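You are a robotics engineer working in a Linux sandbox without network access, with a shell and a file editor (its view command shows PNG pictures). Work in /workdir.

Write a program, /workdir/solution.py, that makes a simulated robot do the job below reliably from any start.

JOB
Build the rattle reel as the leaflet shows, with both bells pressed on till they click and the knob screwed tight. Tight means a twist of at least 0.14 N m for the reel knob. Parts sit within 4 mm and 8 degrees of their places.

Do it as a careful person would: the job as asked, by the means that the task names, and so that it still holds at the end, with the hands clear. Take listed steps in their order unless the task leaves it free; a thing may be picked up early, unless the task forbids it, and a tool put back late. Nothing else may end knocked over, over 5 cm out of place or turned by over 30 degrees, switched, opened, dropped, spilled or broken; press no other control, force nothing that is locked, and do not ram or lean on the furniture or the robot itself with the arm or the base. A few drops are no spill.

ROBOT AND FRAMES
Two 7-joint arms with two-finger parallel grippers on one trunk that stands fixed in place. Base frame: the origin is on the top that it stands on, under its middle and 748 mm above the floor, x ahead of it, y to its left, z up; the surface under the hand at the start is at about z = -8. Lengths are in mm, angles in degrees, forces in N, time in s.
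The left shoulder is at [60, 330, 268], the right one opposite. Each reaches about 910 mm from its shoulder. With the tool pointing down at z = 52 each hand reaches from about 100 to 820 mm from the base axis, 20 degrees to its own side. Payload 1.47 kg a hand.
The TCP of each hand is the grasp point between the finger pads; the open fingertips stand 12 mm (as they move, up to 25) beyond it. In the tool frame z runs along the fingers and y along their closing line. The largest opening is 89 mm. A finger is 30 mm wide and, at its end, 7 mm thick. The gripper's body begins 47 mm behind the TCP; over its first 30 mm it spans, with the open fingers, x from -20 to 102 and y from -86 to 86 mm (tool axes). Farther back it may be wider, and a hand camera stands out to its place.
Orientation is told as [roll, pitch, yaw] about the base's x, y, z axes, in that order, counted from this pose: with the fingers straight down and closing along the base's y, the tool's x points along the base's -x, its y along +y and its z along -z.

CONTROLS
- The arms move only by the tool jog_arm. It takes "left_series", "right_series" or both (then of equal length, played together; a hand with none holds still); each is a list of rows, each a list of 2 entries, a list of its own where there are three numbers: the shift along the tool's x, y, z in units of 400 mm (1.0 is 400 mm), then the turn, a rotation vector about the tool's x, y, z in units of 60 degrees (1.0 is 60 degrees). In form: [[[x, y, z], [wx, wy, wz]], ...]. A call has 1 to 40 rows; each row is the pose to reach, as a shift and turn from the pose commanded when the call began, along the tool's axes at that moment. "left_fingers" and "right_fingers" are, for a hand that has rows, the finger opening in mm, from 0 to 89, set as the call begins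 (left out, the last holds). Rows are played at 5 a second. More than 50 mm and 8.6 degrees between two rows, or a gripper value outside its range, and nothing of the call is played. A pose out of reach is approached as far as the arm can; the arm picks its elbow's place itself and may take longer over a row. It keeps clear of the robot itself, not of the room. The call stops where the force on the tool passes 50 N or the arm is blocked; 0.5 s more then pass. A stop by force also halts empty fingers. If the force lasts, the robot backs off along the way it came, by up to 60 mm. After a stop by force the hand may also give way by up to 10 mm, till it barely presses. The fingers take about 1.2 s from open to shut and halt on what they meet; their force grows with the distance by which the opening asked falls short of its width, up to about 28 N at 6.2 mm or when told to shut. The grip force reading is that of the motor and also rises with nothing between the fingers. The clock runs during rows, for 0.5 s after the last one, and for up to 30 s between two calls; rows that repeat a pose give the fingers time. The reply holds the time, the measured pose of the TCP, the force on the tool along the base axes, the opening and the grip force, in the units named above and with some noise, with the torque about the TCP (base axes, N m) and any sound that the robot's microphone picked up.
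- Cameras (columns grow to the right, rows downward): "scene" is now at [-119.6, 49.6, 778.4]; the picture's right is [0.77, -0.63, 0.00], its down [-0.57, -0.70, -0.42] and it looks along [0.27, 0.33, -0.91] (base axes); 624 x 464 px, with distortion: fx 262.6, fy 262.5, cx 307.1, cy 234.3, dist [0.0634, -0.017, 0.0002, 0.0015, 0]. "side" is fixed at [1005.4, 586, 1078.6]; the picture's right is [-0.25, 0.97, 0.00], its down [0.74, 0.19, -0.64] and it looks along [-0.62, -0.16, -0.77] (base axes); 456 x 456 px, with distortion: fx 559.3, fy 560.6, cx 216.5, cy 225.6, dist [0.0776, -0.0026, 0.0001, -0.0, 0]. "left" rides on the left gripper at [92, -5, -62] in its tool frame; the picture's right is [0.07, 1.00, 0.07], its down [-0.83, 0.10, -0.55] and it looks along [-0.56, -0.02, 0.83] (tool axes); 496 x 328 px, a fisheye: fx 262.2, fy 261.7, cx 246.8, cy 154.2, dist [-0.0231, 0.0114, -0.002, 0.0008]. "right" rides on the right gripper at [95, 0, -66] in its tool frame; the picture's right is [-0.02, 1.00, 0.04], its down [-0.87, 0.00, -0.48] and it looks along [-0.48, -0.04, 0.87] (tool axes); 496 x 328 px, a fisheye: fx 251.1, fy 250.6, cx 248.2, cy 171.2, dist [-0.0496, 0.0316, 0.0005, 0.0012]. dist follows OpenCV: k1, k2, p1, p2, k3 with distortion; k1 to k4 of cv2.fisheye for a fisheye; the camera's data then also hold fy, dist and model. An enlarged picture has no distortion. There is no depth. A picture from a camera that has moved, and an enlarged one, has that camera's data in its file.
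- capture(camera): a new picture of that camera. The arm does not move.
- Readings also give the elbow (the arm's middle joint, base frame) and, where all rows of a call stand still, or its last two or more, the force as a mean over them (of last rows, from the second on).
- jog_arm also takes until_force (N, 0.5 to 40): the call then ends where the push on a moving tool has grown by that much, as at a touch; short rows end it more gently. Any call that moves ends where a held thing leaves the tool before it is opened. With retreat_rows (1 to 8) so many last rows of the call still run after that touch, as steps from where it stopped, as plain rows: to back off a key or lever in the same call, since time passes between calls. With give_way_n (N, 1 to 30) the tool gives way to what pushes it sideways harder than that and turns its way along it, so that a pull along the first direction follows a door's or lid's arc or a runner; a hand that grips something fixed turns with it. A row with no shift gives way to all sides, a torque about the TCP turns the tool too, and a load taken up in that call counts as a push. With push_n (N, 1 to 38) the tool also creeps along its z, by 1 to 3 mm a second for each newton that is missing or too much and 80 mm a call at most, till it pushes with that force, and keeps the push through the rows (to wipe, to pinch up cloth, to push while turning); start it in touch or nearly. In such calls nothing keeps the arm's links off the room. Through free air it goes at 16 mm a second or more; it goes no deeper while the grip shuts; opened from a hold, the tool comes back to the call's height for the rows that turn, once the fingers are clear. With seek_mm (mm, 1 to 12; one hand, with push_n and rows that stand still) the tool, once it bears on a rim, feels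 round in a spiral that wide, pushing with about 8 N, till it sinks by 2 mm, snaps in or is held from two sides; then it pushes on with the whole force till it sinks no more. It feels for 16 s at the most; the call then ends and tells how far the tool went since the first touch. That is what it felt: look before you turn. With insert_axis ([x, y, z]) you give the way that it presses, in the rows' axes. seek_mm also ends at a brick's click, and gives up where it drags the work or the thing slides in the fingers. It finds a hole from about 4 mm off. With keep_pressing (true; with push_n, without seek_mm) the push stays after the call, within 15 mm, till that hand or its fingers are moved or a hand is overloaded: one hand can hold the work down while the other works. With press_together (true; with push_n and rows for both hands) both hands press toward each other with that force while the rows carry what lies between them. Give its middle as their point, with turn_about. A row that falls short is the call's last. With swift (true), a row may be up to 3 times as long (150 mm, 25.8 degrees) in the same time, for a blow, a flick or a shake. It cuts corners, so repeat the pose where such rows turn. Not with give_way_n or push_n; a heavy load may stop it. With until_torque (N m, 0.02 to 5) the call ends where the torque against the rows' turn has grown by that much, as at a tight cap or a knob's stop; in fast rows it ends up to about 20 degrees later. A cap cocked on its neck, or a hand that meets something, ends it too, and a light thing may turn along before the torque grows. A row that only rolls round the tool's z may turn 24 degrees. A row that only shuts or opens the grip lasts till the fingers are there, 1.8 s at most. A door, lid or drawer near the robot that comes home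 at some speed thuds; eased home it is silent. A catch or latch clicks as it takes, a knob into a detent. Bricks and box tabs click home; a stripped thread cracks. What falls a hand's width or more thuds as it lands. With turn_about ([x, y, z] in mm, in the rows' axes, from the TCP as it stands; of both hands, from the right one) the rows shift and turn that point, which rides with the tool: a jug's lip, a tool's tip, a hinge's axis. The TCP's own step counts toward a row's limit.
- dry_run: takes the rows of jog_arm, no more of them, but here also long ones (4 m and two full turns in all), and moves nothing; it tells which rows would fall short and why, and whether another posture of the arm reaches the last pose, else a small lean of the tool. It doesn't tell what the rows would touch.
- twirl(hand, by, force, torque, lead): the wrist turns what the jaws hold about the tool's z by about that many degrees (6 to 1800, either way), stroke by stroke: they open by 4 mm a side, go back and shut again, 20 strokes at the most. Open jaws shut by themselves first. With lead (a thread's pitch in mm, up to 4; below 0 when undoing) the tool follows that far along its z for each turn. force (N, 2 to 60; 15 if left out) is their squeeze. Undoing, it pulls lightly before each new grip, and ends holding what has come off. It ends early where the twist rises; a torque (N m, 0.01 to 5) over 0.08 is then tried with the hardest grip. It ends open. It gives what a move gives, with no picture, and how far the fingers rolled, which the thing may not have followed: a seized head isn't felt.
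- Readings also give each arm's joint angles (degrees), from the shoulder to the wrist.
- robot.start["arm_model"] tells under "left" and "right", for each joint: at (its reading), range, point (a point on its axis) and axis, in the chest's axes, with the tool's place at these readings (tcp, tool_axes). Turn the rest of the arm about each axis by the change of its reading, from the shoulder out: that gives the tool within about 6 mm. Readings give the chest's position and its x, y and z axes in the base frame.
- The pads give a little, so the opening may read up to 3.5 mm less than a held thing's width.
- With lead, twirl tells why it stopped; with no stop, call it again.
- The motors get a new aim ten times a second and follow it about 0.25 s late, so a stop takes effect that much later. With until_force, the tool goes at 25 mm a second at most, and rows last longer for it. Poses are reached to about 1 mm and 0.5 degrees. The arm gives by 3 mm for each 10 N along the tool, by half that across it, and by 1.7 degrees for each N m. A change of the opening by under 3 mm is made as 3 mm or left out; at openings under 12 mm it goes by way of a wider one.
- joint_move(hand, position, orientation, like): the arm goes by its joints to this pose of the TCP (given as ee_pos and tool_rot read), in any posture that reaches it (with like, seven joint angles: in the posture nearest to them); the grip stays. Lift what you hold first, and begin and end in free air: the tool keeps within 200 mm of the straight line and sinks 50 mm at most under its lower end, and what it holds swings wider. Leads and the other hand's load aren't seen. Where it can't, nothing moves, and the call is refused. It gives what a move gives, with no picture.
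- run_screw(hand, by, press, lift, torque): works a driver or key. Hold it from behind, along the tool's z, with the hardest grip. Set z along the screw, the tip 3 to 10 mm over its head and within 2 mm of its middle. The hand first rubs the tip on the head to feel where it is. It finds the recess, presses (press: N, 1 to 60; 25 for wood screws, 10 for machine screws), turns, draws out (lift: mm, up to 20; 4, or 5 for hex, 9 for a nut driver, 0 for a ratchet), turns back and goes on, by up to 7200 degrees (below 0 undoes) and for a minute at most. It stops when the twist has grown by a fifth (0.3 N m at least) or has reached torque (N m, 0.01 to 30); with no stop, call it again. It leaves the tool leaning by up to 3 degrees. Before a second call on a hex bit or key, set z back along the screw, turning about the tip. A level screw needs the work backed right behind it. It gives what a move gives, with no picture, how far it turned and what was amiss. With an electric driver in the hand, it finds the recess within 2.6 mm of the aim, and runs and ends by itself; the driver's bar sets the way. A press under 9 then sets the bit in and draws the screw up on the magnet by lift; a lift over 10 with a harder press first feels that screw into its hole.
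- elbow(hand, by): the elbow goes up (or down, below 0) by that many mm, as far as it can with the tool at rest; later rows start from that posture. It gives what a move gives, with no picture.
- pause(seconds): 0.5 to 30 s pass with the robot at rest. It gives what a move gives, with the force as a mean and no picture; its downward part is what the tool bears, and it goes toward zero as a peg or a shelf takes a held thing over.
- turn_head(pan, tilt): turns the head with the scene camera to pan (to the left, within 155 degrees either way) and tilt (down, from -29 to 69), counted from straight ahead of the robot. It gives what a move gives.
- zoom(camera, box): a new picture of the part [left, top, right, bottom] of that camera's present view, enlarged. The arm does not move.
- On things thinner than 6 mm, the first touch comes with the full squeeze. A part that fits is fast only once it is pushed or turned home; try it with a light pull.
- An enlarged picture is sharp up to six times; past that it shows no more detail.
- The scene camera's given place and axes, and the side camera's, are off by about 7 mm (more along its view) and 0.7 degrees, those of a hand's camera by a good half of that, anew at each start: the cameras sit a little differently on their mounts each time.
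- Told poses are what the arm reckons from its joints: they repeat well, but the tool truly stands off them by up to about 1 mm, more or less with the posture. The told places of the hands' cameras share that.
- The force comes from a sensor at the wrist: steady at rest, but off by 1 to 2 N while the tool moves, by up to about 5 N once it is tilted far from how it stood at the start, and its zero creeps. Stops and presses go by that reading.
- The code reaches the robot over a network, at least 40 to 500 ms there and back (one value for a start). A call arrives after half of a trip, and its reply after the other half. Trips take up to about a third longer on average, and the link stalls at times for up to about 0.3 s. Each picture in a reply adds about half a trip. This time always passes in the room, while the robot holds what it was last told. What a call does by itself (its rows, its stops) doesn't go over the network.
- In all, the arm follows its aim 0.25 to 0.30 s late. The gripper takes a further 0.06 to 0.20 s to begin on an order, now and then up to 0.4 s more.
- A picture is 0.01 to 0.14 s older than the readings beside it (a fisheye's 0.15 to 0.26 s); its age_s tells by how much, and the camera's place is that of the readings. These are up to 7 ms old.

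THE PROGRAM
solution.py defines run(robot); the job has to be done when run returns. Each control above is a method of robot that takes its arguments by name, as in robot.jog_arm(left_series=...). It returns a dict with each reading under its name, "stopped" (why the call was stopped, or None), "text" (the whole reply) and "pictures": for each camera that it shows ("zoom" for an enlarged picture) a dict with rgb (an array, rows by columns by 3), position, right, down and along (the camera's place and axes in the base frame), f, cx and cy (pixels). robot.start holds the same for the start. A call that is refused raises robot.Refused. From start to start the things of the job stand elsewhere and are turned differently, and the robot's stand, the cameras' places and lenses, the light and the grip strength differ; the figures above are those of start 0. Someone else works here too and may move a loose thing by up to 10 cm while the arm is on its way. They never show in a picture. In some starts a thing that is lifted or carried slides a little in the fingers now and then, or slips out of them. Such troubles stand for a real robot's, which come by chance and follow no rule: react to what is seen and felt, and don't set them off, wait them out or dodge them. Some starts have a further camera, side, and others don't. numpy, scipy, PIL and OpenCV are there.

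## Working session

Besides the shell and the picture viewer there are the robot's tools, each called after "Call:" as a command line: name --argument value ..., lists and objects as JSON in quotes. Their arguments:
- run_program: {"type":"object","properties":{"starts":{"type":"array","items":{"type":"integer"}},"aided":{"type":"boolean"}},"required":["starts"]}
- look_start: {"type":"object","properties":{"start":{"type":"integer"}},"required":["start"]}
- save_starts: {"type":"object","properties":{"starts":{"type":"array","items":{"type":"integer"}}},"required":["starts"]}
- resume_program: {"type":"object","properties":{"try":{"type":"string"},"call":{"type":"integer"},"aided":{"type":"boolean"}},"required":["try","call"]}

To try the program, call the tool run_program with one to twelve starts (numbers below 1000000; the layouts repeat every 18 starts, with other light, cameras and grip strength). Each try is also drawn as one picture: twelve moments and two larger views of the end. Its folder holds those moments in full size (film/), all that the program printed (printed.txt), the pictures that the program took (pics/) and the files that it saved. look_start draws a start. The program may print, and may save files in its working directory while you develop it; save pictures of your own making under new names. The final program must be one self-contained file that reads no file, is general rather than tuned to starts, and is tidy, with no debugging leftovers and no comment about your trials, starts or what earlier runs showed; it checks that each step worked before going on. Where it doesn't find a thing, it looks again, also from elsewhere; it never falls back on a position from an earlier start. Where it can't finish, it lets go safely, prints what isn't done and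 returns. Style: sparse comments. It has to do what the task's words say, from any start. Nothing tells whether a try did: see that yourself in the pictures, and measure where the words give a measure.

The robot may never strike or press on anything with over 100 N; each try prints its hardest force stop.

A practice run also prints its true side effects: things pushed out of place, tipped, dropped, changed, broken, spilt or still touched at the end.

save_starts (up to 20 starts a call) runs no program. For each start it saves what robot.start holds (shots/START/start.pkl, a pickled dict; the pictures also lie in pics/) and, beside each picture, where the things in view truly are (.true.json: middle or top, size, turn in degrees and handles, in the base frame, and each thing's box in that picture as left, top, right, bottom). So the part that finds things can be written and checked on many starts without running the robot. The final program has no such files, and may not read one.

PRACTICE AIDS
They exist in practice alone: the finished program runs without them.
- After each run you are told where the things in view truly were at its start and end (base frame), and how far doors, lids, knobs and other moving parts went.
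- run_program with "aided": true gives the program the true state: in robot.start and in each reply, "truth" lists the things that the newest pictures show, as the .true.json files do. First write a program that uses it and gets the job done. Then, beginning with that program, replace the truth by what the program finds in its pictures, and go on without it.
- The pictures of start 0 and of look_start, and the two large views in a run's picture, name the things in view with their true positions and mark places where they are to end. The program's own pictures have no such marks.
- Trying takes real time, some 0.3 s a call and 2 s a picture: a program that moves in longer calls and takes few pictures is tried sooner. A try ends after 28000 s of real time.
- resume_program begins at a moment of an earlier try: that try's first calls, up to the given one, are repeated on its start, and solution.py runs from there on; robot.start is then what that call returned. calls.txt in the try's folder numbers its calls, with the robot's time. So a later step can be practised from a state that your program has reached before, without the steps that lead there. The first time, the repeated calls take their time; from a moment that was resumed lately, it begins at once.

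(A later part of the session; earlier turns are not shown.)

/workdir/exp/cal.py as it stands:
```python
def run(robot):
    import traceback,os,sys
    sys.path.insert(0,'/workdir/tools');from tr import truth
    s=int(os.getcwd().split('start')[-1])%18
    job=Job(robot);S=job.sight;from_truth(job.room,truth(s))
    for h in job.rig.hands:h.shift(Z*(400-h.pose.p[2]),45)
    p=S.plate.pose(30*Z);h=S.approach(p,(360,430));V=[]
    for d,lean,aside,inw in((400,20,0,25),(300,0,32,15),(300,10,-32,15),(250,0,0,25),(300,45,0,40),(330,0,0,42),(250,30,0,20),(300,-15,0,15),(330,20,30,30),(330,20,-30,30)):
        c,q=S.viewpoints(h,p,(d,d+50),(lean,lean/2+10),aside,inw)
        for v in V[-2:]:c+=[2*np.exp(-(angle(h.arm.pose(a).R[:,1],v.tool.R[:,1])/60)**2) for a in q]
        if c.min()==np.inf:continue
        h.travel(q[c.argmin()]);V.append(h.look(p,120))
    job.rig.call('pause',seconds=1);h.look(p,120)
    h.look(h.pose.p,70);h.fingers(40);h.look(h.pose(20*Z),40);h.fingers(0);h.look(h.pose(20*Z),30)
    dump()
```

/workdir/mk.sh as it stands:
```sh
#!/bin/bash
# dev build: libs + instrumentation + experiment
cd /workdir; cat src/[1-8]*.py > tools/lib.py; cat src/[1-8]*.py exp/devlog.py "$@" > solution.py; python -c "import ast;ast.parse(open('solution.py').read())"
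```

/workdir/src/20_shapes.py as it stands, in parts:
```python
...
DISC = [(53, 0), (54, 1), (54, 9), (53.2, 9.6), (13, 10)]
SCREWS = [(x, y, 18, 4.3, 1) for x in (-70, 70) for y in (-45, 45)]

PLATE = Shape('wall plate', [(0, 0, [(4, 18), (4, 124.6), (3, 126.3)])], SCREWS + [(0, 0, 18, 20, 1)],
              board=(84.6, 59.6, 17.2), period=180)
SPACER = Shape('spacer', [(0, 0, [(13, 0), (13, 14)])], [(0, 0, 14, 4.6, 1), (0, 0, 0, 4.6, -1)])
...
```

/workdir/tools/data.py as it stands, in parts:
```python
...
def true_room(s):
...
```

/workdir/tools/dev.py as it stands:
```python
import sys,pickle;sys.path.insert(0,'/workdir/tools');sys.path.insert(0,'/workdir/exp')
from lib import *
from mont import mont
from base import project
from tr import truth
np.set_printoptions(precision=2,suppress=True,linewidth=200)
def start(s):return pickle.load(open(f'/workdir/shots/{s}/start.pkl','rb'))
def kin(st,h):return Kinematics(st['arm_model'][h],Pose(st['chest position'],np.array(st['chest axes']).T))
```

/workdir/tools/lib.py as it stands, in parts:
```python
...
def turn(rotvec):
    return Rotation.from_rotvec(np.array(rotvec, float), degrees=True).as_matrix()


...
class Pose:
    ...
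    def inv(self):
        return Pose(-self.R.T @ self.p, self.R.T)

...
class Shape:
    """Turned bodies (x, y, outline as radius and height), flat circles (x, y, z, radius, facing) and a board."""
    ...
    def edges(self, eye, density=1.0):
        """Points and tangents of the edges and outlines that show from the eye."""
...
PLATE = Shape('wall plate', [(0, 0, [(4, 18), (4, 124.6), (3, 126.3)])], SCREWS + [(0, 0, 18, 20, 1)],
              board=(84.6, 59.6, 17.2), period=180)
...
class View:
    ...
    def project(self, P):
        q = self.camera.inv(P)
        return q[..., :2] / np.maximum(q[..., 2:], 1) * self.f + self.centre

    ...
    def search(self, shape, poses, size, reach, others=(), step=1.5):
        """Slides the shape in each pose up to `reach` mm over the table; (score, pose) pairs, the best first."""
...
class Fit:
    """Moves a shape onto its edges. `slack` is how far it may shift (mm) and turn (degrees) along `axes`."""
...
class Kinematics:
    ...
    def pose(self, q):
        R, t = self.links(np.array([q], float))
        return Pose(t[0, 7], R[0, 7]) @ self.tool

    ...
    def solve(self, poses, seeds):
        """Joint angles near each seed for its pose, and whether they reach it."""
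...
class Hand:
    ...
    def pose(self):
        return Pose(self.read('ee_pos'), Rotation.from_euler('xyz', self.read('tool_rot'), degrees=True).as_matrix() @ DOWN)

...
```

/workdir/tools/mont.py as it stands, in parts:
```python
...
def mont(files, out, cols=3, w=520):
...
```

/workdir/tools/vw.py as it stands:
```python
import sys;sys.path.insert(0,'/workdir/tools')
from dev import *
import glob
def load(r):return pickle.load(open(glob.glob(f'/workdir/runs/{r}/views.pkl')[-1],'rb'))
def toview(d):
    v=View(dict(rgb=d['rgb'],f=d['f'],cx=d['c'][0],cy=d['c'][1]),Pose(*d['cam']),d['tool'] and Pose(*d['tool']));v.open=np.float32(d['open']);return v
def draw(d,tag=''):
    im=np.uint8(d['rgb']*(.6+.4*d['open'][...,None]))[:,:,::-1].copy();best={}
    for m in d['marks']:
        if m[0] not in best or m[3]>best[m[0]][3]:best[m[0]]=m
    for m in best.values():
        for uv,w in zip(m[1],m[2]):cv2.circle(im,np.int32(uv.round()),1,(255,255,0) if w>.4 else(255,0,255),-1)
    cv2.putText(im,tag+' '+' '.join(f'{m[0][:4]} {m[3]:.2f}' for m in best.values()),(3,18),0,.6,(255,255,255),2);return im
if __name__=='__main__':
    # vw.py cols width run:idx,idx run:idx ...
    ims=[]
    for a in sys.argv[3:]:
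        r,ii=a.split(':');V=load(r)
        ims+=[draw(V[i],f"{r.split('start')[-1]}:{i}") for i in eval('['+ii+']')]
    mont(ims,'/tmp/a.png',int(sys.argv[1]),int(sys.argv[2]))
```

```bash
cd /workdir && cat > tools/platefit.py <<'E'
import sys;sys.path.insert(0,'/workdir/tools')
from data import *
from vw import load,toview,draw
D=dict(a=84.6,b=59.6,h=17.2,sx=70,sy=45,sz=18,sr=4.3,br=20,bz=18,ar=4,a1=124.6,atr=3,at=126.3)
keys=list(D)
def shape(v):
    d=dict(zip(keys,v));return Shape('p',[(0,0,[(d['ar'],18),(d['ar'],d['a1']),(d['atr'],d['at'])])],[(i*d['sx'],j*d['sy'],d['sz'],d['sr'],1) for i in(-1,1) for j in(-1,1)]+[(0,0,d['bz'],d['br'],1)],board=(d['a'],d['b'],d['h']),period=180)
runs=[]
for s in(4,6,13):
    V=[toview(d) for d in load(f'009_start{s}')[:-3]];r=true_room(s);pl=[p for p in r.parts if p.shape is PLATE][0].pose
    runs.append((V,[v.tool.inv@v.camera for v in V],pl,r.size))
def setc(k,x):
    V,C,pl,s=runs[k];c=C[0].p;m=Pose(c+x[:3],turn(x[3:6]))@Pose(-c)
    for v,t in zip(V,C):v.camera=v.tool@m@t
    return pl@Pose(x[6:9],turn(x[9:12])),s+x[12]
x=np.r_[np.zeros(39),list(D.values())];x0=x.copy();pri=np.r_[[4,4,4,.6,.6,.6,2,2,.4,.1,.1,2,.002]*3,[1.]*len(D)];pri[39+3]=pri[39+4]=.01
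for it in range(7):
    sh=shape(x[39:]);M=[]
    for k in range(3):
        p,s=setc(k,x[13*k:]);M.append([Fit(sh,[v],p,s,[3,3,3,.5,.5,1],6 if it==0 else 1.5) for v in runs[k][0]])
    def res(x):
        sh=shape(x[39:]);sh.hides=lambda P,e:np.zeros(len(P),bool);o=[]
        for k in range(3):
            p,s=setc(k,x[13*k:])
            for v,f in zip(runs[k][0],M[k]):
                m=f.found[0];P,_=sh.edges(p.inv(v.camera.p)/s);j=cKDTree(P).query(m[0])[1]
                o.append(((v.project(p(P[j]*s))-m[1])*m[2]).sum(1))
        return np.concatenate(o)
    r=res(x);w0=np.concatenate([f.support for m in M for f in m])
    J=np.stack([(res(x+1e-5*e)-r)/1e-5 for e in np.eye(len(x))],1);J[abs(J)>2000]=0
    for _ in range(5):
        w=w0/(1+(r/(20 if it==0 else 1.5))**2)/1.5**2;p2=pri.copy()
        if it<1:p2[39:]=.01
        d=-np.linalg.solve(J.T@(J*w[:,None])+np.diag(p2**-2),J.T@(w*r)+(x-x0)/p2**2);x=x+d;r=r+J@d
print(np.median(abs(r)));print(x[:39].reshape(3,13)*np.r_[[1]*12,1000]);print(dict(zip(keys,x[39:].round(2).tolist())))
ims=[]
for k in range(3):
    p,s=setc(k,x[13*k:]);print('run',k,s)
    for v in runs[k][0]:
        f=Fit(shape(x[39:]),[v],p,s,[3,3,3,.5,.5,1],1.5);print('  ',f.pose(Z*18)-p(Z*18),f.pose(Z*120)-p(Z*120),round(f.score,2))
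        ims.append(draw(dict(rgb=v.rgb,open=v.open,marks=[('p',v.project(f.pose(f.found[0][0]*s)),f.support,f.score)])))
mont(ims[1:5]+ims[14:16],'/tmp/a.png',3,620)
E
python tools/platefit.py
```

```text
0.3185604134971839
[[ 2.68 -1.49 -2.36 -0.38  0.19 -0.13  0.41 -0.08  0.62 -0.06 -0.04 -0.15 -1.89]
 [ 3.7  -3.84 -2.43 -0.37  0.16  0.22  0.34 -0.21 -0.24  0.05 -0.02 -0.36  2.85]
 [-4.57 -1.26  8.35 -0.19 -0.07 -0.11 -0.06 -0.1   0.31  0.04  0.04 -0.04 -1.73]]
{'a': 84.6, 'b': 59.61, 'h': 16.6, 'sx': 70.0, 'sy': 45.0, 'sz': 18.06, 'sr': 4.22, 'br': 20.0, 'bz': 18.0, 'ar': 3.93, 'a1': 124.29, 'atr': 2.95, 'at': 126.16}
run 0 0.9922294674469702
   [-0.16 -0.    0.02] [-0.17 -0.04  0.02] 0.79
   [ 0.43  0.31 -0.93] [ 0.44  0.46 -0.93] 0.76
   [-0.22  0.7   0.67] [-0.27  0.9   0.67] 0.7
   [-0.    0.13 -0.04] [-0.12 -0.07 -0.04] 0.77
   [ 0.18 -0.06  0.21] [ 0.06 -0.11  0.21] 0.79
   [0.21 0.09 0.28] [0.2  0.24 0.28] 0.82
   [ 0.28 -0.14  0.25] [ 0.26 -0.15  0.25] 0.78
   [-0.26  0.33 -0.3 ] [-0.12  0.22 -0.3 ] 0.75
   [-0.24  0.01  0.03] [-0.16  0.08  0.03] 0.77
   [ 0.01  0.16 -0.2 ] [-0.03  0.03 -0.2 ] 0.79
   [-0.03  0.14 -0.33] [-0.    0.02 -0.33] 0.79
run 1 0.9322568700374154
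   [-0.1  -0.26  1.02] [-0.   -0.3   1.02] 0.87
   [ 0.02 -0.11 -0.16] [-0.08 -0.02 -0.16] 0.8
   [0.05 0.37 0.15] [0.03 0.38 0.15] 0.82
   [ 0.17  0.27 -0.08] [ 0.13  0.11 -0.08] 0.78
   [-0.52  0.1  -0.2 ] [-0.66  0.09 -0.2 ] 0.78
   [ 0.27 -0.25  0.24] [ 0.13 -0.12  0.24] 0.84
   [-0.25  0.07 -0.06] [-0.28 -0.08 -0.06] 0.82
   [-0.09 -0.02 -0.3 ] [-0.27 -0.08 -0.3 ] 0.82
   [ 0.08  0.16 -0.56] [ 0.17  0.11 -0.56] 0.86
   [ 1.17 -0.8   0.61] [ 0.67 -0.7   0.61] 0.79
   [0.1  0.07 0.56] [0.06 0.07 0.56] 0.8
run 2 0.9512156566299717
   [-0.    0.27  0.59] [0.16 0.28 0.59] 0.84
   [ 0.34 -0.   -0.05] [ 0.39 -0.03 -0.05] 0.84
   [-0.08 -0.36 -0.62] [ 0.12 -0.7  -0.62] 0.85
   [-0.13 -0.14  0.34] [-0.19 -0.09  0.34] 0.84
   [-0.33 -0.12  0.33] [-0.29 -0.2   0.33] 0.85
   [-0.16 -0.03  0.02] [-0.21 -0.15  0.02] 0.89
   [ 0.23 -0.13 -0.24] [ 0.25 -0.13 -0.24] 0.82
   [ 0.17  0.12 -0.05] [ 0.1   0.01 -0.05] 0.86
   [ 0.02  0.27 -0.38] [-0.06  0.17 -0.39] 0.86
   [-0.34 -0.15 -0.02] [-0.34 -0.2  -0.02] 0.83
   [0.02 0.   0.02] [0.06 0.   0.02] 0.81
```

View /tmp/a.png

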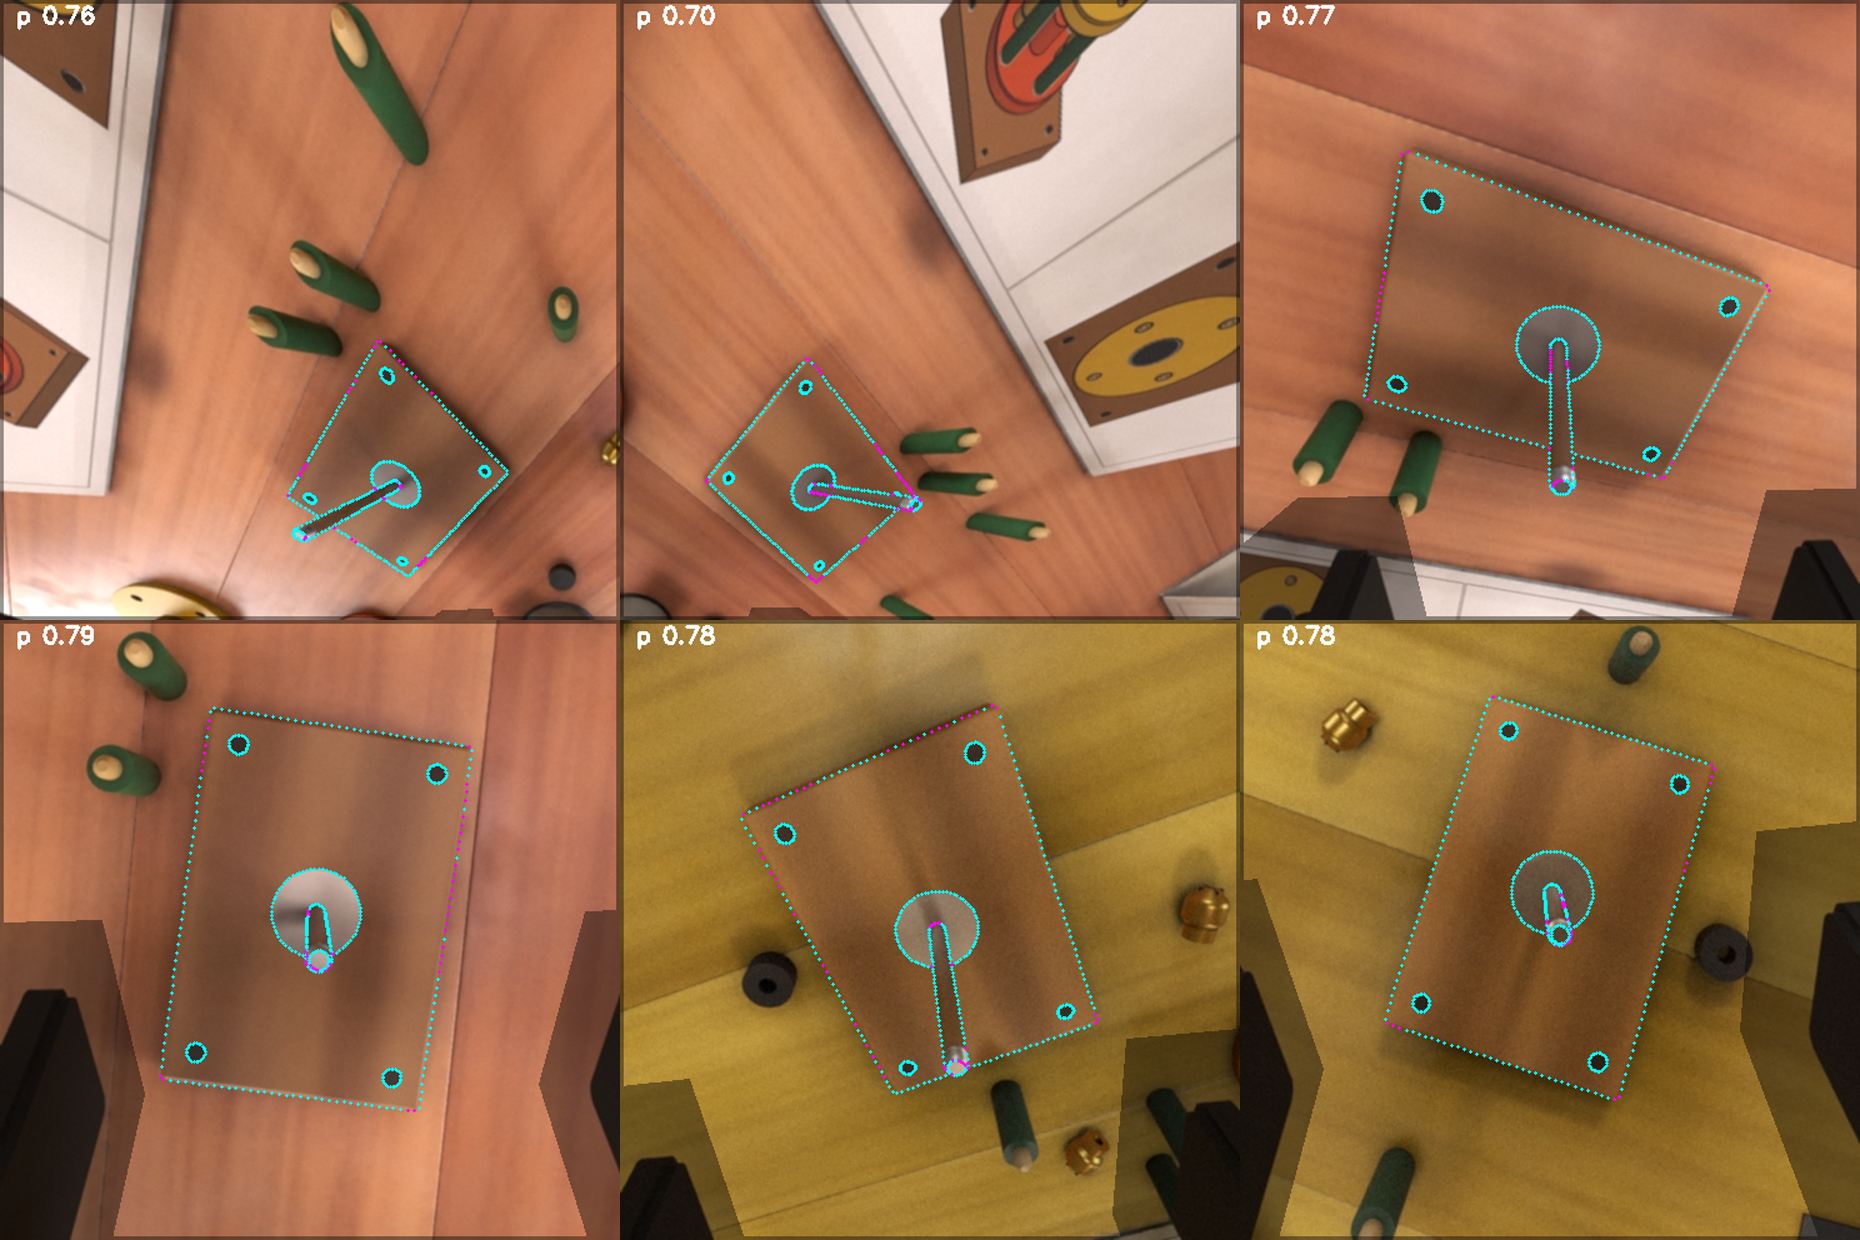

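```bash
cd /workdir && sed -i 's/(4, 124.6), (3, 126.3)/(4, 124.3), (3, 126.2)/; s/board=(84.6, 59.6, 17.2)/board=(84.6, 59.6, 16.6)/; s/18, 4.3, 1)/18, 4.25, 1)/' src/20_shapes.py && ./mk.sh exp/cal.py && cat > /tmp/t.py <<'E'
import sys;sys.path.insert(0,'/workdir/tools')
from data import *
from vw import load,toview,draw
MARK=np.array([c[:3] for c in SCREWS]+[(0,0,120)],float)
data=[]
for s in(4,6,13):
    V=[toview(d) for d in load(f'009_start{s}')[:10]];r=true_room(s);pl=[p for p in r.parts if p.shape is PLATE][0].pose
    F=[]
    for v in V:
        p=max((v.search(PLATE,[pl+[9,-7,0]],k,32,step=2)[0]+(k,) for k in(.93,.97,1.01)),key=lambda t:t[0])
        f=Fit(PLATE,[v],p[1],p[2],[5,5,8,1,1,3],6);f=Fit(PLATE,[v],f.pose,f.size,[5,5,8,1,1,3],1.5);F.append(f)
    print([round(float(f.score),2) for f in F])
    data.append((V,F,pl,r.size))
def solve(V,F,pl):
    c=(V[0].tool.inv@V[0].camera).p;spread=np.array([4,4,5,.5,.5,.5,9,9,9,.1,.1,3,.035])
    rays=[(v.tool.inv(f.pose(MARK*f.size))-c)/f.size for v,f in zip(V,F)]
    def res(x):
        y=x*spread;s=.97+y[12];P=(pl@Pose(y[6:9],turn(y[9:12])))(MARK*s);m=Pose(c+y[:3],turn(y[3:6]))
        return np.r_[np.ravel([(v.tool@m)(r*s)-P for v,r in zip(V,rays)])/.6,x]
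    x=np.zeros(13)
    for _ in range(2):
        r=res(x);J=np.stack([(res(x+1e-4*e)-r)/1e-4 for e in np.eye(13)],1);x-=np.linalg.lstsq(J,r)[0]
    return x*spread,np.sqrt(np.diag(np.linalg.inv(J.T@J)))*spread,res(x)[:-13]
k=np.r_[[1]*12,1000]
for V,F,pl,s in data:
    x,sd,r=solve(V,F,pl);print((x-np.r_[[0]*12,s-.97])*k,r.std()*.6,abs(r).max()*.6)
print(sd*k)
for idx in([0,1,2,3],[0,1,2,6],[0,1,2,4,7],[0,1,2,6,7],[0,3,8,9,4],[0,1,2,3,4,7],[0,1,2,5,6,7]):
    print(idx)
    for V,F,pl,s in data:
        x0=solve(V,F,pl)[0];x,sd,r=solve([V[i] for i in idx],[F[i] for i in idx],pl);print('  ',((x-x0)*k)[[0,1,2,3,4,5,8,12]],(sd*k)[[0,1,2,3,4,5,8,12]])
E
python /tmp/t.py; python tools/vw.py 3 500 009_start4:11,12,13 009_start13:11,12,13
```

```text
[0.79, 0.75, 0.7, 0.77, 0.79, 0.82, 0.78, 0.75, 0.76, 0.79]
[0.87, 0.8, 0.82, 0.78, 0.78, 0.83, 0.81, 0.82, 0.85, 0.78]
[0.85, 0.85, 0.85, 0.84, 0.85, 0.89, 0.82, 0.86, 0.86, 0.83]
[ 2.37 -0.87 -2.4  -0.29  0.25 -0.08  0.25 -0.05  0.46 -0.03 -0.04 -0.17 -1.95] 0.2855438317117784 0.7924050908748123
[ 3.71 -3.39 -2.6  -0.32  0.16  0.31  0.25 -0.21 -0.19  0.02  0.02 -0.4   3.18] 0.3795409252750763 1.1398194575716687
[-4.71 -1.3   8.16 -0.2  -0.04 -0.12 -0.03 -0.14  0.39  0.01  0.06 -0.06 -1.85] 0.26584756679400623 0.8324670034332726
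[0.27 0.2  0.34 0.04 0.05 0.04 0.1  0.1  0.31 0.07 0.06 0.08 0.69]
[0, 1, 2, 3]
   [-0.06  0.57 -0.43  0.12 -0.01 -0.1   0.32  0.26] [0.49 0.31 1.36 0.05 0.11 0.09 1.29 1.26]
   [ 0.05 -0.4  -1.55 -0.01  0.09 -0.17  0.93  2.06] [0.44 0.3  1.41 0.06 0.1  0.08 1.36 1.09]
   [-0.37 -0.39 -1.09 -0.03  0.1  -0.14  1.18 -0.42] [0.48 0.3  1.38 0.06 0.11 0.11 1.31 1.29]
[0, 1, 2, 6]
   [ 0.06  0.7   1.11  0.12 -0.08 -0.05 -1.12  0.49] [0.9  0.31 2.04 0.06 0.1  0.09 1.72 1.79]
   [-0.5  -0.21  0.73 -0.    0.13 -0.16 -2.04  4.  ] [0.51 0.3  1.14 0.06 0.09 0.07 1.45 1.44]
   [ 1.38 -0.29 -2.9  -0.   -0.12 -0.13  2.08  3.18] [0.79 0.29 1.85 0.06 0.1  0.1  1.49 1.84]
[0, 1, 2, 4, 7]
   [-0.64  0.71 -0.49  0.13  0.09 -0.05  0.48 -0.83] [0.44 0.34 0.49 0.05 0.08 0.07 0.48 1.21]
   [ 0.07 -0.15  0.34  0.02  0.03 -0.18 -1.25  2.79] [0.39 0.31 0.49 0.06 0.07 0.07 0.53 1.17]
   [-0.13 -0.54 -0.26 -0.06  0.03 -0.06  0.16  0.3 ] [0.43 0.34 0.42 0.05 0.08 0.08 0.4  1.23]
[0, 1, 2, 6, 7]
   [-0.02  0.53  0.51  0.12 -0.02 -0.09 -0.48 -0.03] [0.47 0.29 0.81 0.05 0.08 0.08 0.65 1.24]
   [-0.32 -0.28  0.18  0.01  0.1  -0.19 -1.24  3.05] [0.43 0.29 0.71 0.06 0.08 0.07 0.86 1.19]
   [ 0.48 -0.32 -0.64 -0.03 -0.05 -0.07  0.24  1.44] [0.48 0.28 0.89 0.06 0.08 0.08 0.67 1.32]
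[0, 3, 8, 9, 4]
   [ 0.25 -0.66 -0.21 -0.1  -0.04 -0.05  0.47 -0.49] [0.46 0.3  0.92 0.06 0.09 0.1  0.79 1.38]
   [ 0.12  0.34  2.03  0.01 -0.14  0.12 -1.87  0.7 ] [0.42 0.31 0.96 0.06 0.09 0.07 0.97 1.05]
   [ 0.49  0.38 -1.2   0.09  0.02 -0.02  0.68  2.15] [0.48 0.3  0.79 0.06 0.09 0.09 0.62 1.28]
[0, 1, 2, 3, 4, 7]
   [-0.33  0.48 -0.61  0.11  0.04 -0.07  0.59 -0.42] [0.37 0.29 0.47 0.05 0.07 0.07 0.47 1.13]
   [ 0.32 -0.35  0.22 -0.01 -0.   -0.15 -0.86  2.14] [0.34 0.29 0.48 0.05 0.07 0.06 0.48 1.05]
   [-0.32 -0.31 -0.13 -0.04  0.06 -0.02  0.24 -0.36] [0.35 0.28 0.4  0.05 0.07 0.07 0.4  1.13]
[0, 1, 2, 5, 6, 7]
   [-0.01  0.54 -0.03  0.1   0.   -0.   -0.01  0.12] [0.38 0.28 0.71 0.05 0.07 0.06 0.58 1.01]
   [-0.08 -0.28 -0.28  0.    0.06 -0.19 -0.43  2.13] [0.34 0.28 0.62 0.05 0.07 0.06 0.63 0.98]
   [ 0.33 -0.3  -0.22 -0.03 -0.03 -0.07  0.13  0.43] [0.37 0.28 0.74 0.05 0.07 0.06 0.59 1.01]
```

View /tmp/a.png

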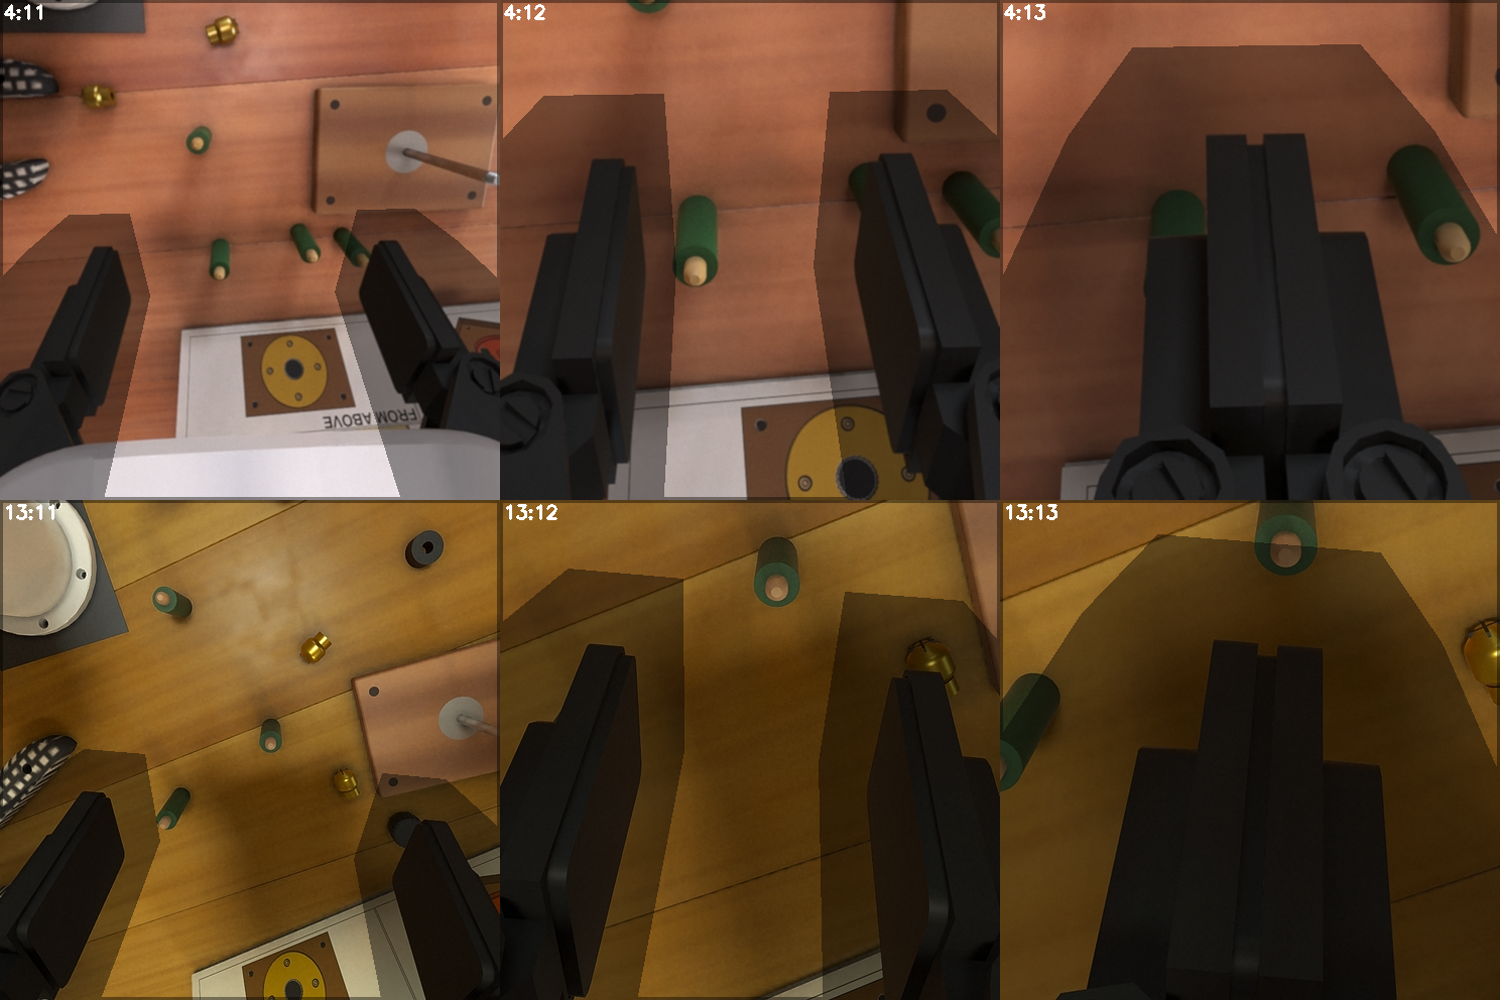

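```bash
cd /workdir && tail -8 runs/008_start2/calls.txt | cut -c1-150; cat > solution.py <<'E'
import numpy as np
def run(robot):
    print(list(robot.start))
    def show(tag,r):
        extra=[l for l in r['text'].split('\n') if not l.startswith(('t:','left','right_','chest','head'))]
        print(tag,r['t'],r['right_ee_pos'],r['right_tool_rot'],'F',r['right_wrist_force'],'T',r['right_torque'],r['right_opening'],r['right_joint angles'][6],extra)
    show('start',robot.start)
    for i in range(6):
        r=robot.twirl(hand='right',by=360,lead=1.5,force=20,torque=0.2);show('twirl',r)
        if r['stopped']:break
E
```

```text
297 509.3 s jog_arm
298 510.4 s jog_arm
299 511.6 s jog_arm
300 513.3 s jog_arm
301 514.5 s jog_arm
302 515.6 s jog_arm
303 517.2 s jog_arm
304 517.4 s zoom
```

Call:
resume_program --try "008_start2" --call 300 --aided true

```text
start 2: the program ran to its end; ended at 685 s after 6 calls; force stops 0; side effects: the hand isn't clear of reel nut; picture: runs/010_start2/film.png
truly, at the start (base frame, mm): reel wall plate middle [276.0, -40.0, 58.0], turned -94.0 degrees; axle spacer middle [183.0, 120.0, 3.0], turned -139.0 degrees; pegged disc middle [407.0, 141.0, 11.0], turned -38.0 degrees; reel rung middle [310.0, -320.0, 26.0], turned 119.0 degrees; reel rung middle [139.0, -50.0, 26.0], turned 1.0 degrees; reel rung middle [474.0, -63.0, 26.0], turned 3.0 degrees; reel rung middle [419.0, -91.0, 26.0], turned 100.0 degrees; cover disc middle [227.0, 214.0, 9.0], turned -74.0 degrees; sleigh bell middle [453.0, -288.0, 6.0], turned 141.0 degrees; sleigh bell middle [293.0, -174.0, 6.0], turned -44.0 degrees; reel knob middle [432.0, 35.0, 6.0], turned -133.0 degrees; reel leaflet middle [624.0, -135.0, 119.0],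 turned -87.0 degrees; decoy wing middle [325.0, -520.0, 7.0], turned -127.0 degrees; decoy back middle [461.0, -547.0, 19.0], turned -132.0 degrees; decoy wing middle [239.0, -502.0, 7.0], turned -116.0 degrees
truly, at the end (base frame, mm): reel wall plate middle [276.0, -44.0, 58.0], turned -130.0 degrees; axle spacer middle [276.0, -44.0, 20.0], turned 144.0 degrees; pegged disc middle [276.0, -44.0, 42.0], turned -136.0 degrees; reel rung middle [304.0, -72.0, 67.0], turned 150.0 degrees; reel rung middle [249.0, -16.0, 67.0], turned 0.0 degrees; reel rung middle [248.0, -71.0, 67.0], turned -47.0 degrees; reel rung middle [304.0, -16.0, 67.0], turned 91.0 degrees; cover disc middle [276.0, -44.0, 99.0], turned -46.0 degrees; sleigh bell middle [277.0, -11.0, 52.0], turned 52.0 degrees; sleigh bell middle [276.0, -77.0, 50.0], turned -142.0 degrees; reel knob middle [276.0, -44.0, 123.0], turned -124.0 degrees; reel leaflet middle [624.0, -135.0, 119.0], turned -87.0 degrees; mailer right wall top middle [55.0, 761.0, -3.0], turned to -0.0 degrees (shut 90.0, open 0.0); mailer right inner wall middle [56.0, 730.0, -3.0], turned to -0.0 degrees (shut 90.0, open 0.0); mailer right outer wall middle [54.0, 793.0, -3.0], turned to -0.0 degrees (shut 90.0, open 0.0); label feeder middle [107.0, 584.0, 33.0], turned -70.0 degrees
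truly, parts that move: mailer right wall top turns from 90 (shut) to 0 (open) degrees: -0 at the start, -0 to -0 on the way, -0 at the end; mailer right inner wall turns from 90 (shut) to 0 (open) degrees: -0 at the start, -0 to -0 on the way, -0 at the end; mailer right outer wall turns from 90 (shut) to 0 (open) degrees: -0 at the start, -0 to -0 on the way, -0 at the end; mailer right lid wing turns from 90 (shut) to 0 (open) degrees: 0 at the start, 0 to 0 on the way, 0 at the end
['stopped', 'text', 't', 'left_ee_pos', 'left_tool_rot', 'left_wrist_force', 'left_torque', 'left_opening', 'left_gripper_force', 'left_joint angles', 'left_elbow', 'right_ee_pos', 'right_tool_rot', 'right_wrist_force', 'right_torque', 'right_opening', 'right_gripper_force', 'right_joint angles', 'right_elbow', "right joints allow a turn about the tool's z of", 'chest position', 'chest axes', 'head pan, tilt', 'stopped in row 4 (right hand)', 'truth', 'pictures', 'arm_model']
start 512.3 [275.2, -43.3, 152.4] [0.3, -0.1, 11.6] F [-1.7, -0.3, 1.1] T [-0.03, -0.09, 0.02] 30.4 -139.4 ["right joints allow a turn about the tool's z of: [360.0, -40.0]", "stopped in row 4 (right hand): the force on the tool changed by as much as was asked; the commanded pose now lies on the row's line, as far along as the tool got"]
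twirl 532.1 [277.5, -46.4, 151.3] [-0.1, 0.3, -168.8] F [0.0, -0.1, -0.2] T [-0.02, 0.0, 0.02] 45.2 33.5 ['fingers rolled: 360.0', 'strokes: 3']
twirl 561.8 [277.4, -45.9, 149.1] [-0.7, 0.3, -169.0] F [0.0, -0.1, -0.1] T [-0.01, -0.01, 0.02] 45.2 31.2 ['fingers rolled: 360.0', 'strokes: 4']
twirl 592.5 [277.5, -45.6, 148.7] [-0.6, 0.5, -168.9] F [0.1, 0.0, -0.1] T [-0.03, 0.0, 0.02] 45.2 30.7 ['fingers rolled: 360.0', 'strokes: 4']
twirl 622.5 [277.2, -45.3, 148.6] [-1.7, 0.4, -169.1] F [-0.1, 0.0, -0.1] T [-0.03, -0.02, 0.01] 45.6 30.5 ['fingers rolled: 360.0', 'strokes: 4']
twirl 653.6 [277.0, -45.6, 148.8] [-1.9, 0.6, -169.0] F [0.0, -0.1, -0.1] T [-0.02, 0.0, 0.01] 45.6 29.7 ['fingers rolled: 360.0', 'strokes: 4']
twirl 684.5 [275.5, -44.3, 148.4] [-1.7, 0.2, -168.9] F [-0.1, -0.1, -0.1] T [0.0, -0.02, 0.03] 45.6 29.7 ['fingers rolled: 360.0', 'strokes: 4']
```

```bash
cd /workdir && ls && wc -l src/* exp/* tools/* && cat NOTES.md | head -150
```

```text
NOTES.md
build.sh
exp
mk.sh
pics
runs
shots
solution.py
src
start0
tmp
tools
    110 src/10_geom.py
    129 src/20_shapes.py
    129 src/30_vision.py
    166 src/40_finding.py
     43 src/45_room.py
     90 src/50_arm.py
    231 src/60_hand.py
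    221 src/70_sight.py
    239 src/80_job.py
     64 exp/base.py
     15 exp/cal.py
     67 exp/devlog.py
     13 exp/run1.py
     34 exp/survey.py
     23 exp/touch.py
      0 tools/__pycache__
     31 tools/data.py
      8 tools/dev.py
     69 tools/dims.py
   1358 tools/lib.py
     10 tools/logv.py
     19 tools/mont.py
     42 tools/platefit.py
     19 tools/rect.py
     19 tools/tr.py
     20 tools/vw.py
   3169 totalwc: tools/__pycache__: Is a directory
```

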